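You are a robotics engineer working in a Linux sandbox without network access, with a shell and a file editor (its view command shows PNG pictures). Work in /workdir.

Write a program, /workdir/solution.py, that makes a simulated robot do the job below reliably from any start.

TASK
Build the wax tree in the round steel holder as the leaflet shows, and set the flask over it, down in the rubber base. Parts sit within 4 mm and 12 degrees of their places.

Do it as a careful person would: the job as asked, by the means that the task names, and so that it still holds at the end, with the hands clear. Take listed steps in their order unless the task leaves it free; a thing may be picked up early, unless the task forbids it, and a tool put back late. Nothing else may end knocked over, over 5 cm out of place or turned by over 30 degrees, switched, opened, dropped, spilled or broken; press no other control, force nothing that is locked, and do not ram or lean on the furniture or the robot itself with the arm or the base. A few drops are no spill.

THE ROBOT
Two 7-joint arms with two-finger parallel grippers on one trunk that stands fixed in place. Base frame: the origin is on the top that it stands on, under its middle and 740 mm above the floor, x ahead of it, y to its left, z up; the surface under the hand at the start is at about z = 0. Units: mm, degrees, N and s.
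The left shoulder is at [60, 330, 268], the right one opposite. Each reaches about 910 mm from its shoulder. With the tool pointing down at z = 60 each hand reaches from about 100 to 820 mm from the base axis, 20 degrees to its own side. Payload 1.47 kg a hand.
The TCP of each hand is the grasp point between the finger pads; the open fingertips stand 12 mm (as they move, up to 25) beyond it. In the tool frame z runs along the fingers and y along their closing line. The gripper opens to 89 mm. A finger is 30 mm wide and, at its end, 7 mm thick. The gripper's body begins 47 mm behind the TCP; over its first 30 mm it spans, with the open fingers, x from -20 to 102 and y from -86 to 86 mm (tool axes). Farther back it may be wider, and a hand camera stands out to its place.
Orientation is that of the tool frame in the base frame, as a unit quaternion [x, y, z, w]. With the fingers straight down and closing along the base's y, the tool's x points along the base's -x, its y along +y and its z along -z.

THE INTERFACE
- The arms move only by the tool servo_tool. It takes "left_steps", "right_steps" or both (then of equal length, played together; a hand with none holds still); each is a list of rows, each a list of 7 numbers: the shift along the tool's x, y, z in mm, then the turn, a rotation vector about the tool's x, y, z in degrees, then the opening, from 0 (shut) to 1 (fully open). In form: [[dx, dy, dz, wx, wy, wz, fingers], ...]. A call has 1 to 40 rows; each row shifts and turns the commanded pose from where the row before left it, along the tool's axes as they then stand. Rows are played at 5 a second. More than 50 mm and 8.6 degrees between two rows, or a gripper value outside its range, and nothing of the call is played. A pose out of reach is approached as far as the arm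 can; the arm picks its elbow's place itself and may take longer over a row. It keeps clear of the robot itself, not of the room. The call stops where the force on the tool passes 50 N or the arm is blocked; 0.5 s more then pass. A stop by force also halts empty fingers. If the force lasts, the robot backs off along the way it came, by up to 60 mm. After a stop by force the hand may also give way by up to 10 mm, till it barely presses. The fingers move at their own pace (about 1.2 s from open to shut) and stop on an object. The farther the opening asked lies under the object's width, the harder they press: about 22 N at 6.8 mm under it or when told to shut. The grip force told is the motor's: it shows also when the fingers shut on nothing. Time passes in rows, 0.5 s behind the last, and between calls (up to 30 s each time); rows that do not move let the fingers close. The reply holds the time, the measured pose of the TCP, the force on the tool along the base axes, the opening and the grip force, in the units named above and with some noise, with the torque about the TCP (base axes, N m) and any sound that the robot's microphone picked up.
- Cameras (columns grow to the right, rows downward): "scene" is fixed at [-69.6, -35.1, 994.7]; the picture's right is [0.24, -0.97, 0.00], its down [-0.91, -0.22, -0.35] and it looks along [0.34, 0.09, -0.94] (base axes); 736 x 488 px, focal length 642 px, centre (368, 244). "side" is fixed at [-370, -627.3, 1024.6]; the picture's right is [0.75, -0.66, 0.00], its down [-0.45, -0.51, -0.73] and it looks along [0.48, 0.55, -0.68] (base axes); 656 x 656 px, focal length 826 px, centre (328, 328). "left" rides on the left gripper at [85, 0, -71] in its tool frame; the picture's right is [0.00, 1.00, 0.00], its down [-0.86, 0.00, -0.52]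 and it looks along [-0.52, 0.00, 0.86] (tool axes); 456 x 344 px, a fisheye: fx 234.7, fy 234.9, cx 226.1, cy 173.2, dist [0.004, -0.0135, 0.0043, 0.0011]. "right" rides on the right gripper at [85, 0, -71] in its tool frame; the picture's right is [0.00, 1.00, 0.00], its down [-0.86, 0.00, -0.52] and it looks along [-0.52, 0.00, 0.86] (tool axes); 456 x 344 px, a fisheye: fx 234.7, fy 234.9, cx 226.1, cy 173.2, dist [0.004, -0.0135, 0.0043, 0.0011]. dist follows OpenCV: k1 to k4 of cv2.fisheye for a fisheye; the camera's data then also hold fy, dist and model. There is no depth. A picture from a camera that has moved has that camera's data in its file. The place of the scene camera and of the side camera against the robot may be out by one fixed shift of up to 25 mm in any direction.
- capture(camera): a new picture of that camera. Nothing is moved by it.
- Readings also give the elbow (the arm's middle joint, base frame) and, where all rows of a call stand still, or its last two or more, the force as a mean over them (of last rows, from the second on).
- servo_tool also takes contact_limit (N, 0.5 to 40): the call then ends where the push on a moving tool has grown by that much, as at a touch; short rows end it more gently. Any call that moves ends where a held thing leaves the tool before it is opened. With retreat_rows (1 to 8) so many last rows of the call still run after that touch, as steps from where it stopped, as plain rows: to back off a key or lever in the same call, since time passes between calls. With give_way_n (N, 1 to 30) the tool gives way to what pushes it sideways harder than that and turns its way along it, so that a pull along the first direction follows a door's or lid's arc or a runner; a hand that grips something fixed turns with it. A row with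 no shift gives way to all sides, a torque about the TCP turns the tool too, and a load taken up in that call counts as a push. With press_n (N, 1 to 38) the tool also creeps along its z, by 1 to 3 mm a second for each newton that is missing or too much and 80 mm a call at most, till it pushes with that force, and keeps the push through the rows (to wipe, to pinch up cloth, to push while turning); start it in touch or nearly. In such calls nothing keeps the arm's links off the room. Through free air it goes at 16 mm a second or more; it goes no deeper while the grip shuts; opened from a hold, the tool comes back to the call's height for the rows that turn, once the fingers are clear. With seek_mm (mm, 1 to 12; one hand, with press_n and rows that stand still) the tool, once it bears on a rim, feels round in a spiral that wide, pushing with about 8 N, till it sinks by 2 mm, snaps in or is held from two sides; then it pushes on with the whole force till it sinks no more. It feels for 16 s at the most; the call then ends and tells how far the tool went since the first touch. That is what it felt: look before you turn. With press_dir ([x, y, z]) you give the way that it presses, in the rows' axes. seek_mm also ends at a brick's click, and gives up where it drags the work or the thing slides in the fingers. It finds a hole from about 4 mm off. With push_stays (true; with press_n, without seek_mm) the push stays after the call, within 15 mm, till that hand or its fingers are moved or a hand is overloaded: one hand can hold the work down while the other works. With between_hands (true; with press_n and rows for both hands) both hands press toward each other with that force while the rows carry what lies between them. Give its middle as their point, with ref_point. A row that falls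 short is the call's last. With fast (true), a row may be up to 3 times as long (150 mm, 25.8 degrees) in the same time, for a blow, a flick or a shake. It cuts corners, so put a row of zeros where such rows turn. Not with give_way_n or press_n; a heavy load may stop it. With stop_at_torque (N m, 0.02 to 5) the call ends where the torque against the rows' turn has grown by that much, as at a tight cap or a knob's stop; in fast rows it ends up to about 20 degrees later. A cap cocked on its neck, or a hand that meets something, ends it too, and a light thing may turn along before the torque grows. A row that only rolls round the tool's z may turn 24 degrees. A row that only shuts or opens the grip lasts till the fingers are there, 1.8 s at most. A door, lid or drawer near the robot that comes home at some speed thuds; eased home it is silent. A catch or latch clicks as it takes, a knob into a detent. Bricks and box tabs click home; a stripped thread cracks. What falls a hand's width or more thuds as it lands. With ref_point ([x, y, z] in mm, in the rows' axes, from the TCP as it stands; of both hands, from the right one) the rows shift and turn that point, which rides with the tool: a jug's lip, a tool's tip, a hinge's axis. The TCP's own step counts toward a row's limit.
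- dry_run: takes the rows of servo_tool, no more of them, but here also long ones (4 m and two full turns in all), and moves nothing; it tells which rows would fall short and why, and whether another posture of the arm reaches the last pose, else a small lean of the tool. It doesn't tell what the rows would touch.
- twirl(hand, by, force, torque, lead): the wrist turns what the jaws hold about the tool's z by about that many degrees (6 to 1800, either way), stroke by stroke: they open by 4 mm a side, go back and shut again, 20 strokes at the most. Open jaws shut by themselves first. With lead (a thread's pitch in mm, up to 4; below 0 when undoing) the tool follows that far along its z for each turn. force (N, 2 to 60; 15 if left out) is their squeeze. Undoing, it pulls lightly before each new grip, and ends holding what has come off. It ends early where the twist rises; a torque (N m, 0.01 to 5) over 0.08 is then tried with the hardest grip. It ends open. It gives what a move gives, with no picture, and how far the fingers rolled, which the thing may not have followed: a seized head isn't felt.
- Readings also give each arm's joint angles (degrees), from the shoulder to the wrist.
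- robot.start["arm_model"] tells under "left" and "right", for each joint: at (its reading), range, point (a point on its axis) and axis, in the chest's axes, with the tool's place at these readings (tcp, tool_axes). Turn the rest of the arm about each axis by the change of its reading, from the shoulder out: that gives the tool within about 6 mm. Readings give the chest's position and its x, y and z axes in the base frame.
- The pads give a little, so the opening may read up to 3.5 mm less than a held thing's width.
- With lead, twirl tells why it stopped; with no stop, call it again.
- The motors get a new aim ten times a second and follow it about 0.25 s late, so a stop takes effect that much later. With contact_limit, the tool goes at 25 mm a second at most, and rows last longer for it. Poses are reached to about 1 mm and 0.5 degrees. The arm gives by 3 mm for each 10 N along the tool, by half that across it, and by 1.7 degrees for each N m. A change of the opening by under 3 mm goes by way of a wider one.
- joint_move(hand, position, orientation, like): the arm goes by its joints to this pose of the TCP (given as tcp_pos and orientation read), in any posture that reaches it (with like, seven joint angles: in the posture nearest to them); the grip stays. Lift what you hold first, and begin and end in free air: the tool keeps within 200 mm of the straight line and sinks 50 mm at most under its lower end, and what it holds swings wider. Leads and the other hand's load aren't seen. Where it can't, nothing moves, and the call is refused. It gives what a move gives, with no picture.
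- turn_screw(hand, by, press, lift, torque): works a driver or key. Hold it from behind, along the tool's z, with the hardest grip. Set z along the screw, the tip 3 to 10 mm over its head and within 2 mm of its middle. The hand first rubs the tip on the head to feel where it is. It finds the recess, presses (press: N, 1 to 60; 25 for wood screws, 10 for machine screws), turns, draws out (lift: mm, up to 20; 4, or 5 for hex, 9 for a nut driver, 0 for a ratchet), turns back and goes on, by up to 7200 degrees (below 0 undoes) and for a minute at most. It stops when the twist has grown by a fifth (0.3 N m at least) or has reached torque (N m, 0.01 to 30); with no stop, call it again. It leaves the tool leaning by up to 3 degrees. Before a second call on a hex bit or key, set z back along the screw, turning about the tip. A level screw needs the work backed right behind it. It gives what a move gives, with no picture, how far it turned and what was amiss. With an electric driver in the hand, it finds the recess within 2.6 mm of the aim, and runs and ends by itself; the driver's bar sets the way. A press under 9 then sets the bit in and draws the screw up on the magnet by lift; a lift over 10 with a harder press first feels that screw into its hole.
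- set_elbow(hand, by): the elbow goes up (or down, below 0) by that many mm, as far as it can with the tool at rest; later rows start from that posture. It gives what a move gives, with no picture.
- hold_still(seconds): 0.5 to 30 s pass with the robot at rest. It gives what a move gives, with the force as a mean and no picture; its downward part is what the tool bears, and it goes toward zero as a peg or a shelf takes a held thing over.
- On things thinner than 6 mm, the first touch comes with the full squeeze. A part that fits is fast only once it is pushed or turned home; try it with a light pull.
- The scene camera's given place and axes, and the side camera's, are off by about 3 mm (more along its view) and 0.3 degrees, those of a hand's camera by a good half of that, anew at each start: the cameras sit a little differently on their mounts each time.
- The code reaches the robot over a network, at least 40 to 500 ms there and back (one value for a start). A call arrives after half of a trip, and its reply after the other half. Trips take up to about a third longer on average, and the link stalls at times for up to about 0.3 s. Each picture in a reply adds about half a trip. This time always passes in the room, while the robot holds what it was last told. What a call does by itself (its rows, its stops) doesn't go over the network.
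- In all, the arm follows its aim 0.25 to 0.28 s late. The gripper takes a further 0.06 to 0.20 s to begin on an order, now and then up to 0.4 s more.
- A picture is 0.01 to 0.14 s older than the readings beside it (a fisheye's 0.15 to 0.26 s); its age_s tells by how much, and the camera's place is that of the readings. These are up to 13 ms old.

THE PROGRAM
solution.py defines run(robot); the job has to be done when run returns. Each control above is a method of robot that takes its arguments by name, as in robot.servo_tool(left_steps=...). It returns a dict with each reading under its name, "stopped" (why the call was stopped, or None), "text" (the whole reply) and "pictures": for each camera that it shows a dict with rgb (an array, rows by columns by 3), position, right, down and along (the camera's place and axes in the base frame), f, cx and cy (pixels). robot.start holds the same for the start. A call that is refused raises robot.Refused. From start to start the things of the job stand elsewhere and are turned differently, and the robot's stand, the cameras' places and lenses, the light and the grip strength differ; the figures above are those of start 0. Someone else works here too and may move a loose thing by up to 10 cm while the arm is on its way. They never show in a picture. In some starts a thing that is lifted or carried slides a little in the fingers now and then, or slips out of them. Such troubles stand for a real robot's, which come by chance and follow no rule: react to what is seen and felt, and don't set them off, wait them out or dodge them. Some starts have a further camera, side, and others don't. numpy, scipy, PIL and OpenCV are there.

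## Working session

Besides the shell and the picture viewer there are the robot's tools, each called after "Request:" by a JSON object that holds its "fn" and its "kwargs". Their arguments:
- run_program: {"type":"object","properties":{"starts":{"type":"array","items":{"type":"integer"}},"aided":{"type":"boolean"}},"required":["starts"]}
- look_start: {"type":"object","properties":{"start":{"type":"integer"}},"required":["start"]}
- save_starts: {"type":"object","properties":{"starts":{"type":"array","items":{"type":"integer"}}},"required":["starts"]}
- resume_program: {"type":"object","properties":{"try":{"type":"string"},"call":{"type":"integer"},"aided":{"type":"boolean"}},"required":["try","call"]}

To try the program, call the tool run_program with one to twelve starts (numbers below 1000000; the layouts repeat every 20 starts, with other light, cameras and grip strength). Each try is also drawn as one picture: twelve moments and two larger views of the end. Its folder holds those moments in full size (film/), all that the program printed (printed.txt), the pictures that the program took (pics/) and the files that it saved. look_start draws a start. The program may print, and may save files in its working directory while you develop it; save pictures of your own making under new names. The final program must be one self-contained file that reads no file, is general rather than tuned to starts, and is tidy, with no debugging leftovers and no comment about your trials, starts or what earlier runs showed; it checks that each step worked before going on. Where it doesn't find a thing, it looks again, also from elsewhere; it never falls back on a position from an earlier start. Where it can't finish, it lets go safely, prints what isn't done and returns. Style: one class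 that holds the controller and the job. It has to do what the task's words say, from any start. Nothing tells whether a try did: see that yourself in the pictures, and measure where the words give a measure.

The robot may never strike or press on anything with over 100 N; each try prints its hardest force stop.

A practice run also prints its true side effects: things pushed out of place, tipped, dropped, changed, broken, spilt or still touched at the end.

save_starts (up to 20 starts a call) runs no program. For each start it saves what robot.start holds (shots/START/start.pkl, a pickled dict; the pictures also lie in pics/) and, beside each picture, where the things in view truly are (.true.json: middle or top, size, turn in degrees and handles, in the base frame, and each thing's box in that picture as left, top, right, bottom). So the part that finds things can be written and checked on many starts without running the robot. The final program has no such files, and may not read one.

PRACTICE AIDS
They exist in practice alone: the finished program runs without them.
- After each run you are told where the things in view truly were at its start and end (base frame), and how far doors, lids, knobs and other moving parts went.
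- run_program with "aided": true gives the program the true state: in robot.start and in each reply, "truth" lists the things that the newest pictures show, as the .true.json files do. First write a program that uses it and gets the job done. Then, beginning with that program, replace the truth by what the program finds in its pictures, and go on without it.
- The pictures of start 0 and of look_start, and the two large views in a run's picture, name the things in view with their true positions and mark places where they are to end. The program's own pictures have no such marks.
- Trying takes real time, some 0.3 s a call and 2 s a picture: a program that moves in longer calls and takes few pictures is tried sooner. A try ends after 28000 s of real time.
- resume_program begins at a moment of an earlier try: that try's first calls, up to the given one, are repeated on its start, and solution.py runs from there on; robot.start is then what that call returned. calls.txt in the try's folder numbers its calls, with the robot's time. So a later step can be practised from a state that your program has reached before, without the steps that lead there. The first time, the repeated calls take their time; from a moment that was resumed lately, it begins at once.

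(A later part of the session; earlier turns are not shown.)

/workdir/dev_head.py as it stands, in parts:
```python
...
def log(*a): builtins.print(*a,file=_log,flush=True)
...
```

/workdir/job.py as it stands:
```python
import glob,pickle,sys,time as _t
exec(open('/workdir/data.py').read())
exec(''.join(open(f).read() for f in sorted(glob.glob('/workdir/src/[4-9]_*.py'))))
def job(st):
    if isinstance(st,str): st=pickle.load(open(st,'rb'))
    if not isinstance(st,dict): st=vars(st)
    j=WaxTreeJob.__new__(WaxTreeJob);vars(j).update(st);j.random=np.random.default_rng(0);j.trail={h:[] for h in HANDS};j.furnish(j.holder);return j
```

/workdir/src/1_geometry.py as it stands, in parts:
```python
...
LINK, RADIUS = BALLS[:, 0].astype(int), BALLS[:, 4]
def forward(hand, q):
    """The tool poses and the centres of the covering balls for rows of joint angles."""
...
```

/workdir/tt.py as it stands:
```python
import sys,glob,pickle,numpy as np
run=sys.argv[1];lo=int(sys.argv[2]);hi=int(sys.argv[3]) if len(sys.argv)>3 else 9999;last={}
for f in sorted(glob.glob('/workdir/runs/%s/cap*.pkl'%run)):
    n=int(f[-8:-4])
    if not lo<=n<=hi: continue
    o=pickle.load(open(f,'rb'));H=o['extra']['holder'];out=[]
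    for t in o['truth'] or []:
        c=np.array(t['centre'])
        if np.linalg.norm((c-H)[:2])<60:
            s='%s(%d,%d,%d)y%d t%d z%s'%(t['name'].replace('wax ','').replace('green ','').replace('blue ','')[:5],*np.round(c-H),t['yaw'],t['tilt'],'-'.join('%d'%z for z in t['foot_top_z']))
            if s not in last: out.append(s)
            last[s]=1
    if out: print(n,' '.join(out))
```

```bash
cd /workdir; cat > t22.py <<'EOF'
exec(open('job.py').read())
import re
q=np.array([26,-31,-1,136,20,54,20.]);T,C=forward('left',q);print(T[0,:3,3]);print(np.c_[LINK,C[0].round(),RADIUS][9:25].astype(int).tolist())
D=[]
for run in ('017_start14','017_start1'):
    txt=open('runs/%s/log.txt'%run).read()
    for m in re.finditer(r'PICK #\d+ (\w+) (\w+)[^\n]*hold 0 seat\n(?:(?!PICK).)*?GAUGE #\d+ 2 \w+ agree (\S+) dfoot \[([^\]]*)\] drot \[([^\]]*)\]',txt,re.S):
        D.append([*map(float,m[4].split()),*map(float,m[5].split())]);print(m[1][0],m[2][:2],m[3],D[-1])
print(np.mean(D,0))
EOF
python t22.py; sed -n '/^== signet 4/,/-lost #573/p' runs/017_start1/log.txt | grep -v "^   #" | sed -n '18,60p' | cut -c1-125; python tt.py 017_start1 490 640 | cut -c1-200 | head -12
```

```text
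[406.01 109.74 338.71]
[[1, -23, 371, 422, 48], [2, -31, 375, 487, 48], [2, -35, 377, 546, 48], [3, 3, 459, 545, 46], [3, 22, 451, 620, 46], [3, 72, 383, 600, 45], [3, 94, 317, 588, 45], [4, 139, 296, 575, 44], [4, 188, 304, 553, 40], [4, 242, 314, 528, 34], [4, 307, 294, 507, 36], [5, 283, 228, 532, 45], [5, 273, 187, 549, 42], [5, 345, 205, 575, 46], [5, 361, 198, 526, 44], [5, 370, 179, 486, 42]]
l si 0.57 [-0.9, 0.1, 1.0, -0.1, -0.0, 0.0]
l si 0.57 [-1.0, -0.3, 0.9, 0.2, -0.5, 0.0]
r si 0.63 [-3.9, 0.2, 0.3, -0.2, -4.7, -0.1]
l si 0.53 [0.3, -0.4, 0.7, 0.2, 1.4, -0.1]
l si 0.55 [-3.0, -0.0, 0.8, -0.0, -4.4, 0.0]
l ba 0.63 [-0.4, 0.1, 0.7, -0.0, 1.2, -0.1]
r ba 0.59 [-0.3, -0.0, 0.2, 0.0, -0.4, 0.1]
r ba 0.55 [-0.2, 0.2, 0.3, -0.3, -0.4, 0.0]
l ba 0.65 [-0.7, 0.1, 0.7, -0.1, 0.8, -0.1]
l ba 0.68 [0.1, -0.1, 0.6, 0.2, -0.1, -0.1]
r he 0.49 [-0.3, 0.0, -0.2, -0.1, 0.1, 0.0]
r si 0.51 [-0.5, 0.2, 0.6, -0.3, -0.4, 0.2]
r si 0.54 [-1.9, -0.2, 0.4, 0.1, -2.9, 0.2]
l si 0.36 [-0.3, -0.4, 0.8, 0.0, 1.2, -0.1]
l si 0.41 [-0.1, -0.3, 1.5, 0.1, 1.3, -0.1]
[-0.87 -0.05  0.62 -0.02 -0.52 -0.01]
 GAUGE #443 1 signet agree 0.73 dfoot [-1.5  0.3 -1.6] drot [-0.9 -2.9 -0.3]
SETBACK #443 signet 4 the signet has slid in the fingers
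 GAUGE #448 2 signet agree 0.69 dfoot [ 0.2 -1.3  1.8] drot [2.4 2.7 0.8]
 INSERT #450 rack left yaw 180 lean 43
 GAUGE #452 1 signet agree 0.77 dfoot [-2.4  0.2 -2.4] drot [-1.5 -5.5  0.9]
SETBACK #452 signet 4 the signet has slid in the fingers
 GAUGE #458 2 signet agree 0.69 dfoot [-0.  -0.5  0.1] drot [0.7 0.2 0.7]
 INSERT #460 rack left yaw 180 lean 43
 GAUGE #462 1 signet agree 0.73 dfoot [-2.4  0.7 -2.3] drot [-2.1 -5.3  0. ]
SETBACK #462 signet 4 the signet has slid in the fingers
 GAUGE #468 2 signet agree 0.73 dfoot [-0.  -0.1 -0.2] drot [-0.2 -0.   0.1]
 INSERT #469 rack left yaw 150 lean 43
 GAUGE #471 1 signet agree 0.66 dfoot [1.4 1.1 1.3] drot [-2.2  4.1 -0.4]
 slid 2.19
SETBACK #508 signet 4 the signet did not go in
 GAUGE #513 2 signet agree 0.72 dfoot [ 2.  -0.1  1.6] drot [0.1 5.3 0. ]
 INSERT #514 rack left yaw 180 lean 38
 GAUGE #516 1 signet agree 0.73 dfoot [3.9 1.4 2.6] drot [-2.5  9.  -0.7]
 slid 4.88
 LETGO foot [232.  104.3   6.5] off [-0.6 -1.2  0.2]
 -lost #573 signet[231.9 103.6  33.3] y179 t0 s0.60
512 rubbe(0,0,14)y-71 t0 z4-23 short(0,0,26)y1 t0 z12-39 signe(-27,0,55)y-176 t6 z34-76 signe(26,-18,55)y142 t6 z34-76 signe(24,19,55)y-143 t6 z34-76 runne(3,-2,41)y55 t0 z32-50
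```

View /workdir/start0/pics/000_side.png

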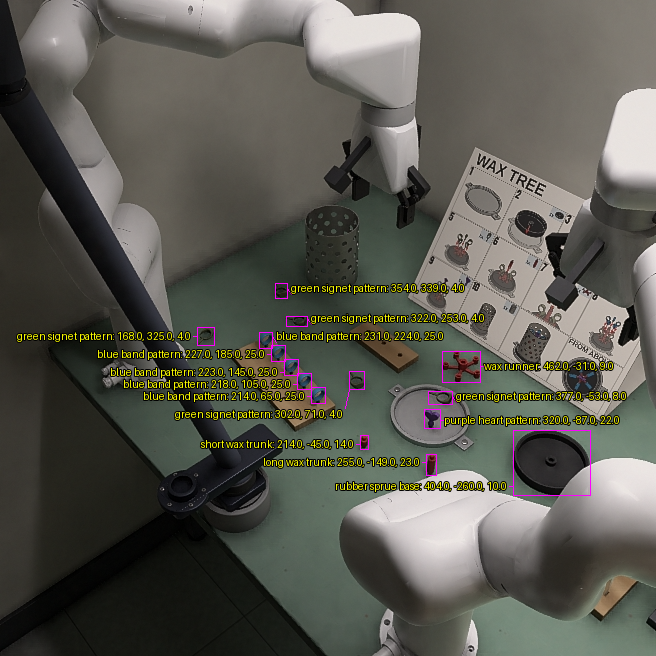

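```bash
cd /workdir; ls; wc -l src/*; cat src/1_geometry.py src/2_shapes.py src/2b_holds.py
```

```text
base.py
cam.py
crops.py
data.py
dev_head.py
ed.py
ex.py
exlib.py
fit0.py
g1.py
g2.py
g3.py
g4.py
job.py
kin0.py
lg.sh
mk.py
ov.py
pics
q1.pkl
q2.pkl
q3.pkl
runs
shots
show11.sh
solution.py
src
src_c4
start0
sub.py
t1.py
t10.py
t11.py
t12.py
t13.py
t14.py
t15.py
t16.py
t17.py
t18.py
t19.py
t2.py
t20.py
t21.py
t22.py
t3.py
t4.py
t5.py
t6.py
t7.py
t8.py
t9.py
t_cov.py
t_kin.py
tr.py
tt.py
v
views.py
  194 src/1_geometry.py
  146 src/2_shapes.py
   97 src/2b_holds.py
  297 src/3_vision.py
  239 src/4_motion.py
  172 src/5_stock.py
  194 src/6_look.py
  142 src/7_plan.py
  202 src/8_handle.py
  103 src/9_job.py
 1786 total
"""Builds the wax tree in the steel holder and sets the flask over it.

Lengths are in mm, angles in degrees, poses are 4 x 4 matrices in the base frame.
"""
import contextlib
import itertools
from types import SimpleNamespace

import cv2
import numpy as np
from scipy.ndimage import gaussian_filter1d
from scipy.sparse.csgraph import dijkstra
from scipy.spatial import cKDTree
from scipy.spatial.transform import Rotation

# ---------------------------------------------------------------- geometry

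X, Y, Z = np.eye(3)
DOWN = np.diag([-1.0, 1, -1])
norm, inv = np.linalg.norm, np.linalg.inv


def axis_turn(i, j, degrees):
    a = np.radians(degrees)
    R = np.zeros(np.shape(a) + (3, 3))
    R[..., 3 - i - j, 3 - i - j] = 1
    R[..., i, i] = R[..., j, j] = np.cos(a)
    R[..., j, i], R[..., i, j] = np.sin(a), -np.sin(a)
    return R


def rx(degrees):
    return axis_turn(1, 2, degrees)


def ry(degrees):
    return axis_turn(2, 0, degrees)


def rz(degrees):
    return axis_turn(0, 1, degrees)


def turn(vector):
    return Rotation.from_rotvec(vector, degrees=True).as_matrix()


def turn_vector(R):
    return Rotation.from_matrix(R).as_rotvec(degrees=True)


def pose(R=np.eye(3), p=(0, 0, 0)):
    T = np.zeros(np.shape(R)[:-2] + (4, 4))
    T[..., :3, :3], T[..., :3, 3], T[..., 3, 3] = R, p, 1
    return T


def shifted(T, by):
    return pose(T[:3, :3], T[:3, 3] + by)


def apply(T, points):
    return np.asarray(points, float) @ T[:3, :3].T + T[:3, 3]


def wrap(degrees, period=360):
    return (degrees + period / 2) % period - period / 2


def heading(vector):
    return np.degrees(np.arctan2(vector[1], vector[0]))


def angle(a, b):
    return np.degrees(np.arccos(np.clip(a @ b / norm(a) / norm(b), -1, 1)))


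def alike(A, B, shift, spin):
    return norm(A[:3, 3] - B[:3, 3]) < shift and norm(turn_vector(A[:3, :3].T @ B[:3, :3])) < spin


def tool_axes(yaw, tilt=0):
    """Fingers down, the camera looking towards yaw; a tilt swings the fingers that way."""
    return rz(yaw) @ ry(-tilt) @ DOWN


# ---------------------------------------------------------------- the arms

HANDS = ("left", "right")
OTHER = {"left": "right", "right": "left"}
MIRROR = {"left": np.diag([1.0, -1, 1]), "right": np.eye(3)}
SHOULDER, UPPER_ARM = np.array([60, -330, 268.0]), np.array([52.5, 0, 293])
FOREARM, WRIST = np.array([-77.5, 0, 342.5]), np.array([-76, 0, 246.8])
FLANGE = np.diag([-1.0, -1, 1])
LOW = np.array([-175, -116, -175, -3, -175, -95, -175])
HIGH = np.array([175, 118, 175, 181, 175, 178, 175])
EASY, EASY_SPAN = np.array([0, 0, 0, 100, 0, 55, 0]), np.array([110, 85, 110, 68, 130, 95, 155])
# The camera of a parked arm sees from the side what the other arm holds up in the second posture.
PARKED, SHOWN = np.array([[0.0, -12, 2, 100, 33, 100, -15], [36, -4, 4, 95, 15, 62, 55]])
FOOTPRINTS = [(0, 0, 60), (60, 330, 70), (60, -330, 70)]
# Balls that cover the right arm: link, centre in the link's frame, radius. Link 6 is the hand.
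BALLS = np.array([
    (0, 0, 0, -235, 60), (0, 0, 0, -175, 52), (0, 0, 0, -115, 52), (0, 0, 0, -60, 52),
    (0, 0, 0, 0, 54), (1, 0, 95, 0, 48), (1, 0, 95, 55, 48), (1, 0, 80, 110, 48),
    (1, 0, 0, 130, 48), (1, 0, 0, 180, 48), (2, 26, 0, 240, 48), (2, 52, 0, 293, 48),
    (3, 0, -90, 0, 46), (3, -77, -90, 0, 46), (3, -77, -50, 77, 45), (3, -77, 0, 127, 45),
    (4, 0, 0, -165, 44), (4, 0, -30, -120, 40), (4, 0, -65, -70, 34), (4, 0, -75, 0, 36),
    (5, 0, 0, 0, 45), (5, -5, 45, 0, 42), (5, -76, 15, -15, 46), (5, -76, 0, 35, 44),
    (5, -76, 0, 80, 42), (6, -10, 0, -115, 52), (6, 0, 35, -65, 38), (6, 0, -35, -65, 38),
    (6, 0, 0, -5, 32), (6, 50, 0, -105, 18), (6, 88, 0, -76, 22)], float)
LINK, RADIUS = BALLS[:, 0].astype(int), BALLS[:, 4]


def forward(hand, q):
    """The tool poses and the centres of the covering balls for rows of joint angles."""
    q = np.atleast_2d(q)
    R, frames = np.eye(3), []
    for k, about in enumerate((rz, ry, rz, ry, rz, ry, rz)):
        R = R @ about(q[:, k])
        frames.append(R)
    frames[6] = R @ FLANGE
    shoulder = np.tile(SHOULDER, (len(q), 1))
    elbow = shoulder + frames[2] @ UPPER_ARM
    wrist = elbow + frames[3] @ FOREARM
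    tcp = wrist + frames[5] @ WRIST
    origins = np.array([shoulder, shoulder, shoulder, elbow, wrist, wrist, tcp])
    centres = np.einsum("bnij,bj->nbi", np.array(frames)[LINK], BALLS[:, 1:4])
    M = MIRROR[hand]
    return pose(M @ frames[6] @ M, tcp @ M), (centres + origins[LINK].swapaxes(0, 1)) @ M


def inverse(hand, T, spare=4):
    """All postures for a tool pose, in steps of the last joint, that keep off the joint limits."""
    M = MIRROR[hand]
    q7 = np.arange(-171.0, 172, 1.5)
    R6 = M @ T[:3, :3] @ M @ FLANGE @ rz(-q7)
    reach = M @ T[:3, 3] - R6 @ WRIST - SHOULDER
    a, b = norm(UPPER_ARM), norm(FOREARM)
    bend = ((reach ** 2).sum(1) - a * a - b * b) / (2 * a * b)
    ok = abs(bend) < 0.985
    q7, R6, reach = q7[ok], R6[ok], reach[ok]
    q4 = np.degrees(np.arccos(bend[ok])) + angle(UPPER_ARM, FOREARM)
    w4, w6 = ry(-q4) @ UPPER_ARM + FOREARM, np.einsum("nji,nj->ni", R6, reach)
    with np.errstate(invalid="ignore"):
        spread = np.arccos(w4[:, 2] / np.hypot(w6[:, 0], w6[:, 2]))
    found = []
    for wrist_side, shoulder_side in itertools.product((1, -1), repeat=2):
        q6 = wrap(np.degrees(wrist_side * spread - np.arctan2(w6[:, 0], w6[:, 2])))
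        q5 = wrap(heading(w4.T) - heading(np.einsum("nij,nj->in", ry(q6), w6)))
        R3 = R6 @ ry(-q6) @ rz(-q5) @ ry(-q4)
        q1 = heading(shoulder_side * R3[:, :2, 2].T)
        q2 = shoulder_side * np.degrees(np.arccos(np.clip(R3[:, 2, 2], -1, 1)))
        q3 = heading(shoulder_side * (R3[:, 2, :2] * [-1, 1]).T)
        found.append(np.stack([q1, q2, q3, q4, q5, q6, q7], 1))
    q = np.concatenate(found)
    return q[((q > LOW + spare) & (q < HIGH - spare)).all(1)]


def finger_reach(opening):
    """How far the fingertips stand beyond the TCP."""
    return np.interp(opening, [0, 8, 22, 44.6, 66.6, 89], [24.8, 25.4, 25.3, 23.6, 19.7, 12.2])


def hand_boxes(opening):
    """Boxes (lowest and highest corner, tool frame) that cover the hand; the first four are fingers."""
    h, t = opening / 2, finger_reach(opening)
    side = np.array([[(-15, h, t - 40), (15, h + 7, t)],
                     [(-8.5, h + 7, t - 40), (8.5, h + 13.5, t - 9.5)],
                     [(-14, h + 1, -50), (14, h + 20, t - 40)],
                     [(-9, h + 13, -88), (9, 56 + 0.7 * h, t - 55)]])
    mirrored = np.sort(side * [1, -1, 1], axis=1)
    body = np.array([[(-24, -52, -85), (29, 52, -46)], [(-38, -52, -165), (38, 52, -85)],
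                     [(-57, -19, -145), (-30, 19, -82)], [(29, -7, -130), (78, 7, -80)],
                     [(70, -13, -95), (107, 13, -58)]])
    return np.concatenate([side[:2], mirrored[:2], side[2:], mirrored[2:], body])


def corners(boxes):
    picks = np.array(list(itertools.product((0, 1), repeat=3)))
    return np.asarray(boxes, float)[..., picks, [0, 1, 2]]


def bounds(points):
    return np.array([[points.min(0), points.max(0)]])


def box_gaps(boxes, points):
    """For each box the distance to the nearest point, below 0 where one lies inside."""
    if not len(points):
        return np.full(len(boxes), 99.0)
    d = np.maximum(boxes[:, None, 0] - points, points - boxes[:, None, 1])
    return (norm(np.maximum(d, 0), axis=2) + np.minimum(d.max(2), 0)).min(1)


# ---------------------------------------------------------------- the things

def circle(r, z, x=0.0, n=24):
    a = np.linspace(0, 2 * np.pi, n, endpoint=False)
    return np.stack([x + r * np.cos(a), r * np.sin(a), np.full(n, z)], 1)


def lathe(profile, x=0.0, n=20):
    return np.concatenate([circle(r, z, x, n) for r, z in profile])


def turned_skin(profile, step, x=0.0):
    """Points on the surface that a profile of (radius, height) sweeps out."""
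    rings = []
    for a, b in zip(profile, profile[1:]):
        for r, z in np.linspace(a, b, int(norm(np.subtract(a, b)) / step) + 2):
            rings.append(circle(r, z, x, int(2 * np.pi * r / step) + 1))
    return np.concatenate(rings)


def box_skin(low, high, step):
    """Points on the top and the sides of a box."""
    axes = [np.linspace(a, b, int((b - a) / step) + 2) for a, b in zip(low, high)]
    P = np.stack(np.meshgrid(*axes), -1).reshape(-1, 3)
    return P[(P[:, :2] == low[:2]).any(1) | (P == high).any(1)]


def shape(colour, hulls, skin, middle, period=0, rims=()):
    """A model: convex pieces, surface points, the height of its middle, its turn symmetry."""
    ends = np.cumsum([0] + [len(piece) for piece in (*hulls, *rims)])
    pieces = [np.arange(a, b) for a, b in zip(ends, ends[1:])]
    points = np.concatenate([*hulls, *rims])
    return SimpleNamespace(
        colour=colour, points=points, hulls=pieces[:len(hulls)], rims=pieces[len(hulls):],
        skin=np.concatenate(skin), middle=middle * Z, period=period,
        size=norm(points - middle * Z, axis=1).max(), height=points[:, 2].max())


def trunk_shape(length):
    pin = [(2.7, 0), (3.5, 0.8), (3.5, length - 0.8), (2.7, length)]
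    body = [(5.95, 7.8), (5.95, length - 7.8)]
    skin = turned_skin(pin[:2] + body + pin[2:] + [(0, length)], 2.5)
    return shape("red", [lathe(pin), lathe(body)], [skin], length / 2)


def runner_shape():
    hub, socket = [(7.5, 0), (7.5, 18)], [(5.15, 0), (5.15, 10.6)]
    arm = lathe([(2.85, 5), (2.85, 26)], n=8)[:, ::-1] + 2.45 * Z
    hulls, skin = [lathe(hub)], [turned_skin(hub + [(4, 18)], 3)]
    for R in rz(72 * np.arange(5)):
        hulls += [lathe(socket, SOCKET_CIRCLE) @ R.T, arm @ R.T]
        skin += [turned_skin(socket + [(3, 10.6)], 3, SOCKET_CIRCLE) @ R.T,
                 box_skin((9, -2, 2.5), (23, 2, 5.3), 4) @ R.T]
    return shape("red", hulls, skin, 6, period=72)


def ring_cut(kind, a):
    """A ring's outer radius and half width at an angle from its top."""
    return [np.interp(abs(a), [0, 15, 30, 45, 60, 90, 180], row) for row in RINGS[kind][2:]]


def ring_shape(kind, colour):
    """A ring in the plane y = 0, on a stem."""
    (centre, inner, _, _), cuts = RINGS[kind], []
    for a in np.linspace(-180, 180, 25):
        r, w = ring_cut(kind, a)
        cut = [(0, s * y, z) for s in (1, -1)
               for y, z in ((w - 0.4, inner), (w, (inner + r) / 2), (w - 1.2, r))]
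        cuts.append(cut @ ry(a).T + centre * Z)
    stem = [(1.3, 0), (2, 0.7), (2, centre - inner - 0.5)]
    hulls = [np.concatenate(cuts[k:k + 2]) for k in range(24)] + [lathe(stem, n=10)]
    return shape(colour, hulls, cuts + [turned_skin(stem, 2.5)], centre, period=180)


def heart_shape():
    pin, collar = [(2.7, 0), (3.4, 0.7), (3.4, 8)], [(4.9, 7.8), (4.9, 9.3), (3.4, 15)]
    hulls = [lathe(pin), lathe(collar)]
    for side in (1, -1):
        lobe = np.vstack([circle(5.93, 0, 5.9 * side, 16)[:, [0, 2, 1]] + 30.1 * Z,
                          [(2.5, 0, 16), (-2.5, 0, 16)]])
        hulls.append(np.vstack([lobe + 2.9 * Y, lobe - 2.9 * Y]))
    skin = hulls[2:] + [turned_skin(pin + collar, 2.5), box_skin((-6, -2.9, 22), (6, 2.9, 33), 3)]
    return shape("purple", hulls, skin, 22, period=180)


def rack_shape(x, y):
    box = (-x, -y, 0), (x, y, 14.2)
    return shape("wood", [corners(box)], [box_skin(*box, 3.5)], 14, period=180)


def holder_shape():
    lug = (-11, -83.6, 0), (11, 83.6, 4.6)
    skin = [turned_skin([(63.8, 0), (63.8, 10.1), (58.5, 10.1), (57, 4), (0, 4)], 3),
            box_skin(*lug, 3.5)]
    skin += [turned_skin([(4.5, 7), (0, 7)], 3) + 74 * side * Y for side in (1, -1)]
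    return shape("steel", [lathe([(63.8, 0), (63.8, 10.1)], n=72), corners(lug)], skin, 7, 180)


def base_shape():
    profile = [(55.9, 0), (55.9, 19), (51, 19), (51, 5), (8, 5), (8, 16), (4, 16)]
    return shape("black", [lathe(profile[:2], n=72)], [turned_skin(profile, 4)], 10)


def flask_shape():
    wall = [(50, 0), (50, 130)]
    skin = [turned_skin(wall, 5), circle(48, 130, n=60)]
    return shape("grey", [lathe(wall, n=72)], skin, 65, rims=[circle(49, 130, n=72)])


SOCKET_CIRCLE = 29.0
# The rings: height of the centre, inner radius, and outer radii and half widths from top to stem.
RINGS = {"signet": (27, 9.55, [13.3, 13.9, 14.2, 13.5, 12.3, 11.6, 11.25], [5.25, 5.1, 4.8, 4.1, 3.3, 2.5, 2.4]),
         "band": (26.5, 9, [11.6] * 7, [4.4] * 7)}
SHAPES = {
    "holder": holder_shape(), "base": base_shape(), "flask": flask_shape(),
    "rack": rack_shape(39.2, 101), "block": rack_shape(24.5, 61),
    "short trunk": trunk_shape(27), "long trunk": trunk_shape(45),
    "runner": runner_shape(), "heart": heart_shape(),
    "signet": ring_shape("signet", "olive"), "band": ring_shape("band", "blue")}
COUNTS = {kind: 1 for kind in SHAPES} | {"signet": 5, "band": 5, "runner": 2}
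ROUND = {"holder": (63.8, 10), "base": (55.9, 19), "flask": (49, 130)}
# The lean of each part's axis when it lies on its side.
LYING = {"signet": 85, "band": 90, "heart": 95, "short trunk": 90, "long trunk": 90}
# How far a fit may shift and turn a thing: at rest, in any attitude, on its pin, rocking on its pin.
FLAT, FREE = [4, 4, 0.01, 0.01, 0.01, 10], [3, 3, 3, 10, 10, 10]
SEATED, ROCKING = [1, 1, 0.01, 0.01, 0.01, 6], [0.5, 0.5, 0.3, 6, 6, 6]
# The same between the pads, which close along y: held by flat faces, round the axis, by its edges.
BY_FACES, BY_SHAFT, BY_EDGES = [2, 0.15, 2, 0.3, 2, 0.3], [2, 0.15, 2, 0.3, 2, 8], [2, 0.5, 2, 3, 6, 3]
# Where the small wooden block is screwed down, from the holder.
BLOCK_PLACE = np.array([55.2, 164.8, 0])
# The mouths of the rack's holes, and the height at which a ring stands in one.
RACK_HOLES, IN_RACK = np.array([(x, y, 14.2) for x in (-20, 20) for y in range(-80, 81, 40)]), 6.3


def new_thing(kind, T, fixed=False):
    return SimpleNamespace(kind=kind, T=T, fixed=fixed, score=0, leans=False, views=[])


def middle_of(thing):
    return apply(thing.T, SHAPES[thing.kind].middle)


def skin_of(thing):
    return apply(thing.T, SHAPES[thing.kind].skin)



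# ---------------------------------------------------------------- grips and seats

# How exactly a hold controls its part: to move it aside, to set it in a firm hole, in a loose socket.
ROUGH, FAIR, EXACT = range(3)


def hold(frame, tilt, width, below, gap, slack, grade, cost=0):
    """A way to grip a part. The frame lies at the point to be gripped, z up, y along the closing line.

    The fingers reach `below` under that point; tilted, they do so with one corner. The result's
    grip is the part's pose in the tool frame.
    """
    R, a = tool_axes(0, tilt), np.radians(abs(tilt))
    inset = below / (np.sin(a) + np.cos(a))
    contact = np.array([np.sign(tilt) * (15 - inset), 0, finger_reach(width) - inset])
    return SimpleNamespace(grip=inv(frame @ pose(R, -R @ contact)), contact=contact, width=width,
                           opening=width + 2 * gap, slack=slack, grade=grade, cost=cost)


def upright_holds(tips, width, gap, yaw_step):
    slack = BY_FACES if yaw_step == 180 else BY_SHAFT
    return [hold(pose(rz(yaw), (tips + 6) * Z), tilt, width, 6, gap, slack, EXACT, 2 * abs(tilt))
            for yaw in range(0, 360, yaw_step) for tilt in (0, 22, -22, 38, -38)]


def lying_frames(height):
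    for up, along in itertools.product((Y, -Y), (Z, -Z)):
        yield pose(np.array([along, np.cross(up, along), up]).T, height * Z)


def lying_holds(height, width, below):
    return [hold(frame, tilt, width, below, 3, BY_EDGES, FAIR, 30 + abs(abs(tilt) - 45))
            for frame in lying_frames(height) for tilt in (0, 25, -25, 35, -35, 45, -45, 55, -55, 62, -62)]


def ring_holds(kind):
    """Holds for a lying ring: across it, askew across it, by its stem, or by its wall."""
    centre, inner, _, _ = RINGS[kind]
    holds = lying_holds(centre + 0.2, 23.2, 3.4)
    for frame, way, tilt in itertools.product(lying_frames(centre), (25, -25), (0, 40, -40)):
        holds.append(hold(frame @ pose(rz(way)), tilt, 23.5, 3.2, 3, BY_EDGES, ROUGH, 60))
    for frame, tilt in itertools.product(lying_frames(7), (32, -32, 45, -45, 58, -58)):
        holds.append(hold(frame, tilt, 4, 1.4, 3, BY_EDGES, ROUGH, 130))
    for a, up, along in itertools.product((0, 45, -45, 90, -90, 130, -130), (Y, -Y), (X, -X)):
        outer, half_width = ring_cut(kind, a)
        point = (inner - 0.9 + outer) / 2 * Z + (half_width - 2) * up
        frame = pose(ry(a), centre * Z) @ pose(np.array([along, np.cross(up, along), up]).T, point)
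        holds += [hold(frame, tilt, outer - inner + 0.9, 2, 2.6, BY_EDGES, ROUGH, 110 + 2 * abs(abs(tilt) - 45))
                  for tilt in (33, -33, 45, -45, 58, -58)]
    skin = SHAPES[kind].skin
    return [grasp for grasp in holds if box_gaps(hand_boxes(grasp.opening), apply(grasp.grip, skin)).min() > 0.8]


# The opening of an empty hand that hovers over its work: wide enough to look between the fingers.
LOOKING = 50
HOLDS = {
    "base": upright_holds(7, 16, 5, 30),
    "short trunk": upright_holds(10, 11.9, 4, 30) + lying_holds(14, 11.9, 4.5),
    "long trunk": upright_holds(32, 11.9, 3, 18) + lying_holds(34, 11.9, 4.5),
    "runner": upright_holds(8.5, 14.5, 2.75, 18),
    "heart": upright_holds(27.4, 5.8, 3, 180) + lying_holds(30, 23.6, 2.6),
    "signet": upright_holds(31, 10.5, 2.5, 180) + ring_holds("signet"),
    "band": upright_holds(24, 8.8, 3, 180) + ring_holds("band"),
    "flask": [hold(pose(rz(yaw)) @ pose(p=(0, 47.8 * side, 106)), 0, 4.4, 6, 4, BY_EDGES, EXACT)
              for yaw in range(0, 360, 18) for side in (1, -1)]}


def new_seat(name, kind, on, height, depth, push, yaw=None, radius=0):
    """A part's place on another: its height there, how deep it goes in, how hard it may be pushed."""
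    return SimpleNamespace(name=name, kind=kind, on=on, height=height, depth=depth, push=push,
                           yaw=yaw, radius=radius)


def ring_seats(kind, runner):
    """The sockets in an order that keeps the loose runner in balance."""
    return [new_seat(f"{kind} {k + 1}", kind, runner, 2.6, 8, 3, yaw, SOCKET_CIRCLE)
            for k, yaw in enumerate((36, 180, -36, 108, -108))]


SEATS = [new_seat("rubber base", "base", "holder", 4, 6, 25),
         new_seat("short trunk", "short trunk", "rubber base", 9.3, 7, 20),
         new_seat("lower runner", "runner", "short trunk", 19.2, 7.8, 12, 180),
         *ring_seats("signet", "lower runner"),
         new_seat("long trunk", "long trunk", "lower runner", 10.2, 7.8, 12),
         new_seat("upper runner", "runner", "long trunk", 37.2, 7.8, 8, 180),
         *ring_seats("band", "upper runner"),
         new_seat("heart", "heart", "upper runner", 10.2, 7.8, 8, 90),
         new_seat("flask", "flask", "rubber base", 5, 14, 20)]
# Where a part's foot is tried, from the aimed place, when it lands on the rim of its hole.
PROBES = [0 * X, *(1.3 * rz(a) @ X for a in (0, 180, 120, 300, 60, 240))]


def new_goal(T, cost, grade=ROUGH, depth=0, push=0, seat=None, rise=55):
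    """A pose for a part: on the mat, in a hole of some depth, or in its seat."""
    return SimpleNamespace(T=T, cost=cost, grade=grade, depth=depth, push=push, seat=seat, rise=rise)
```

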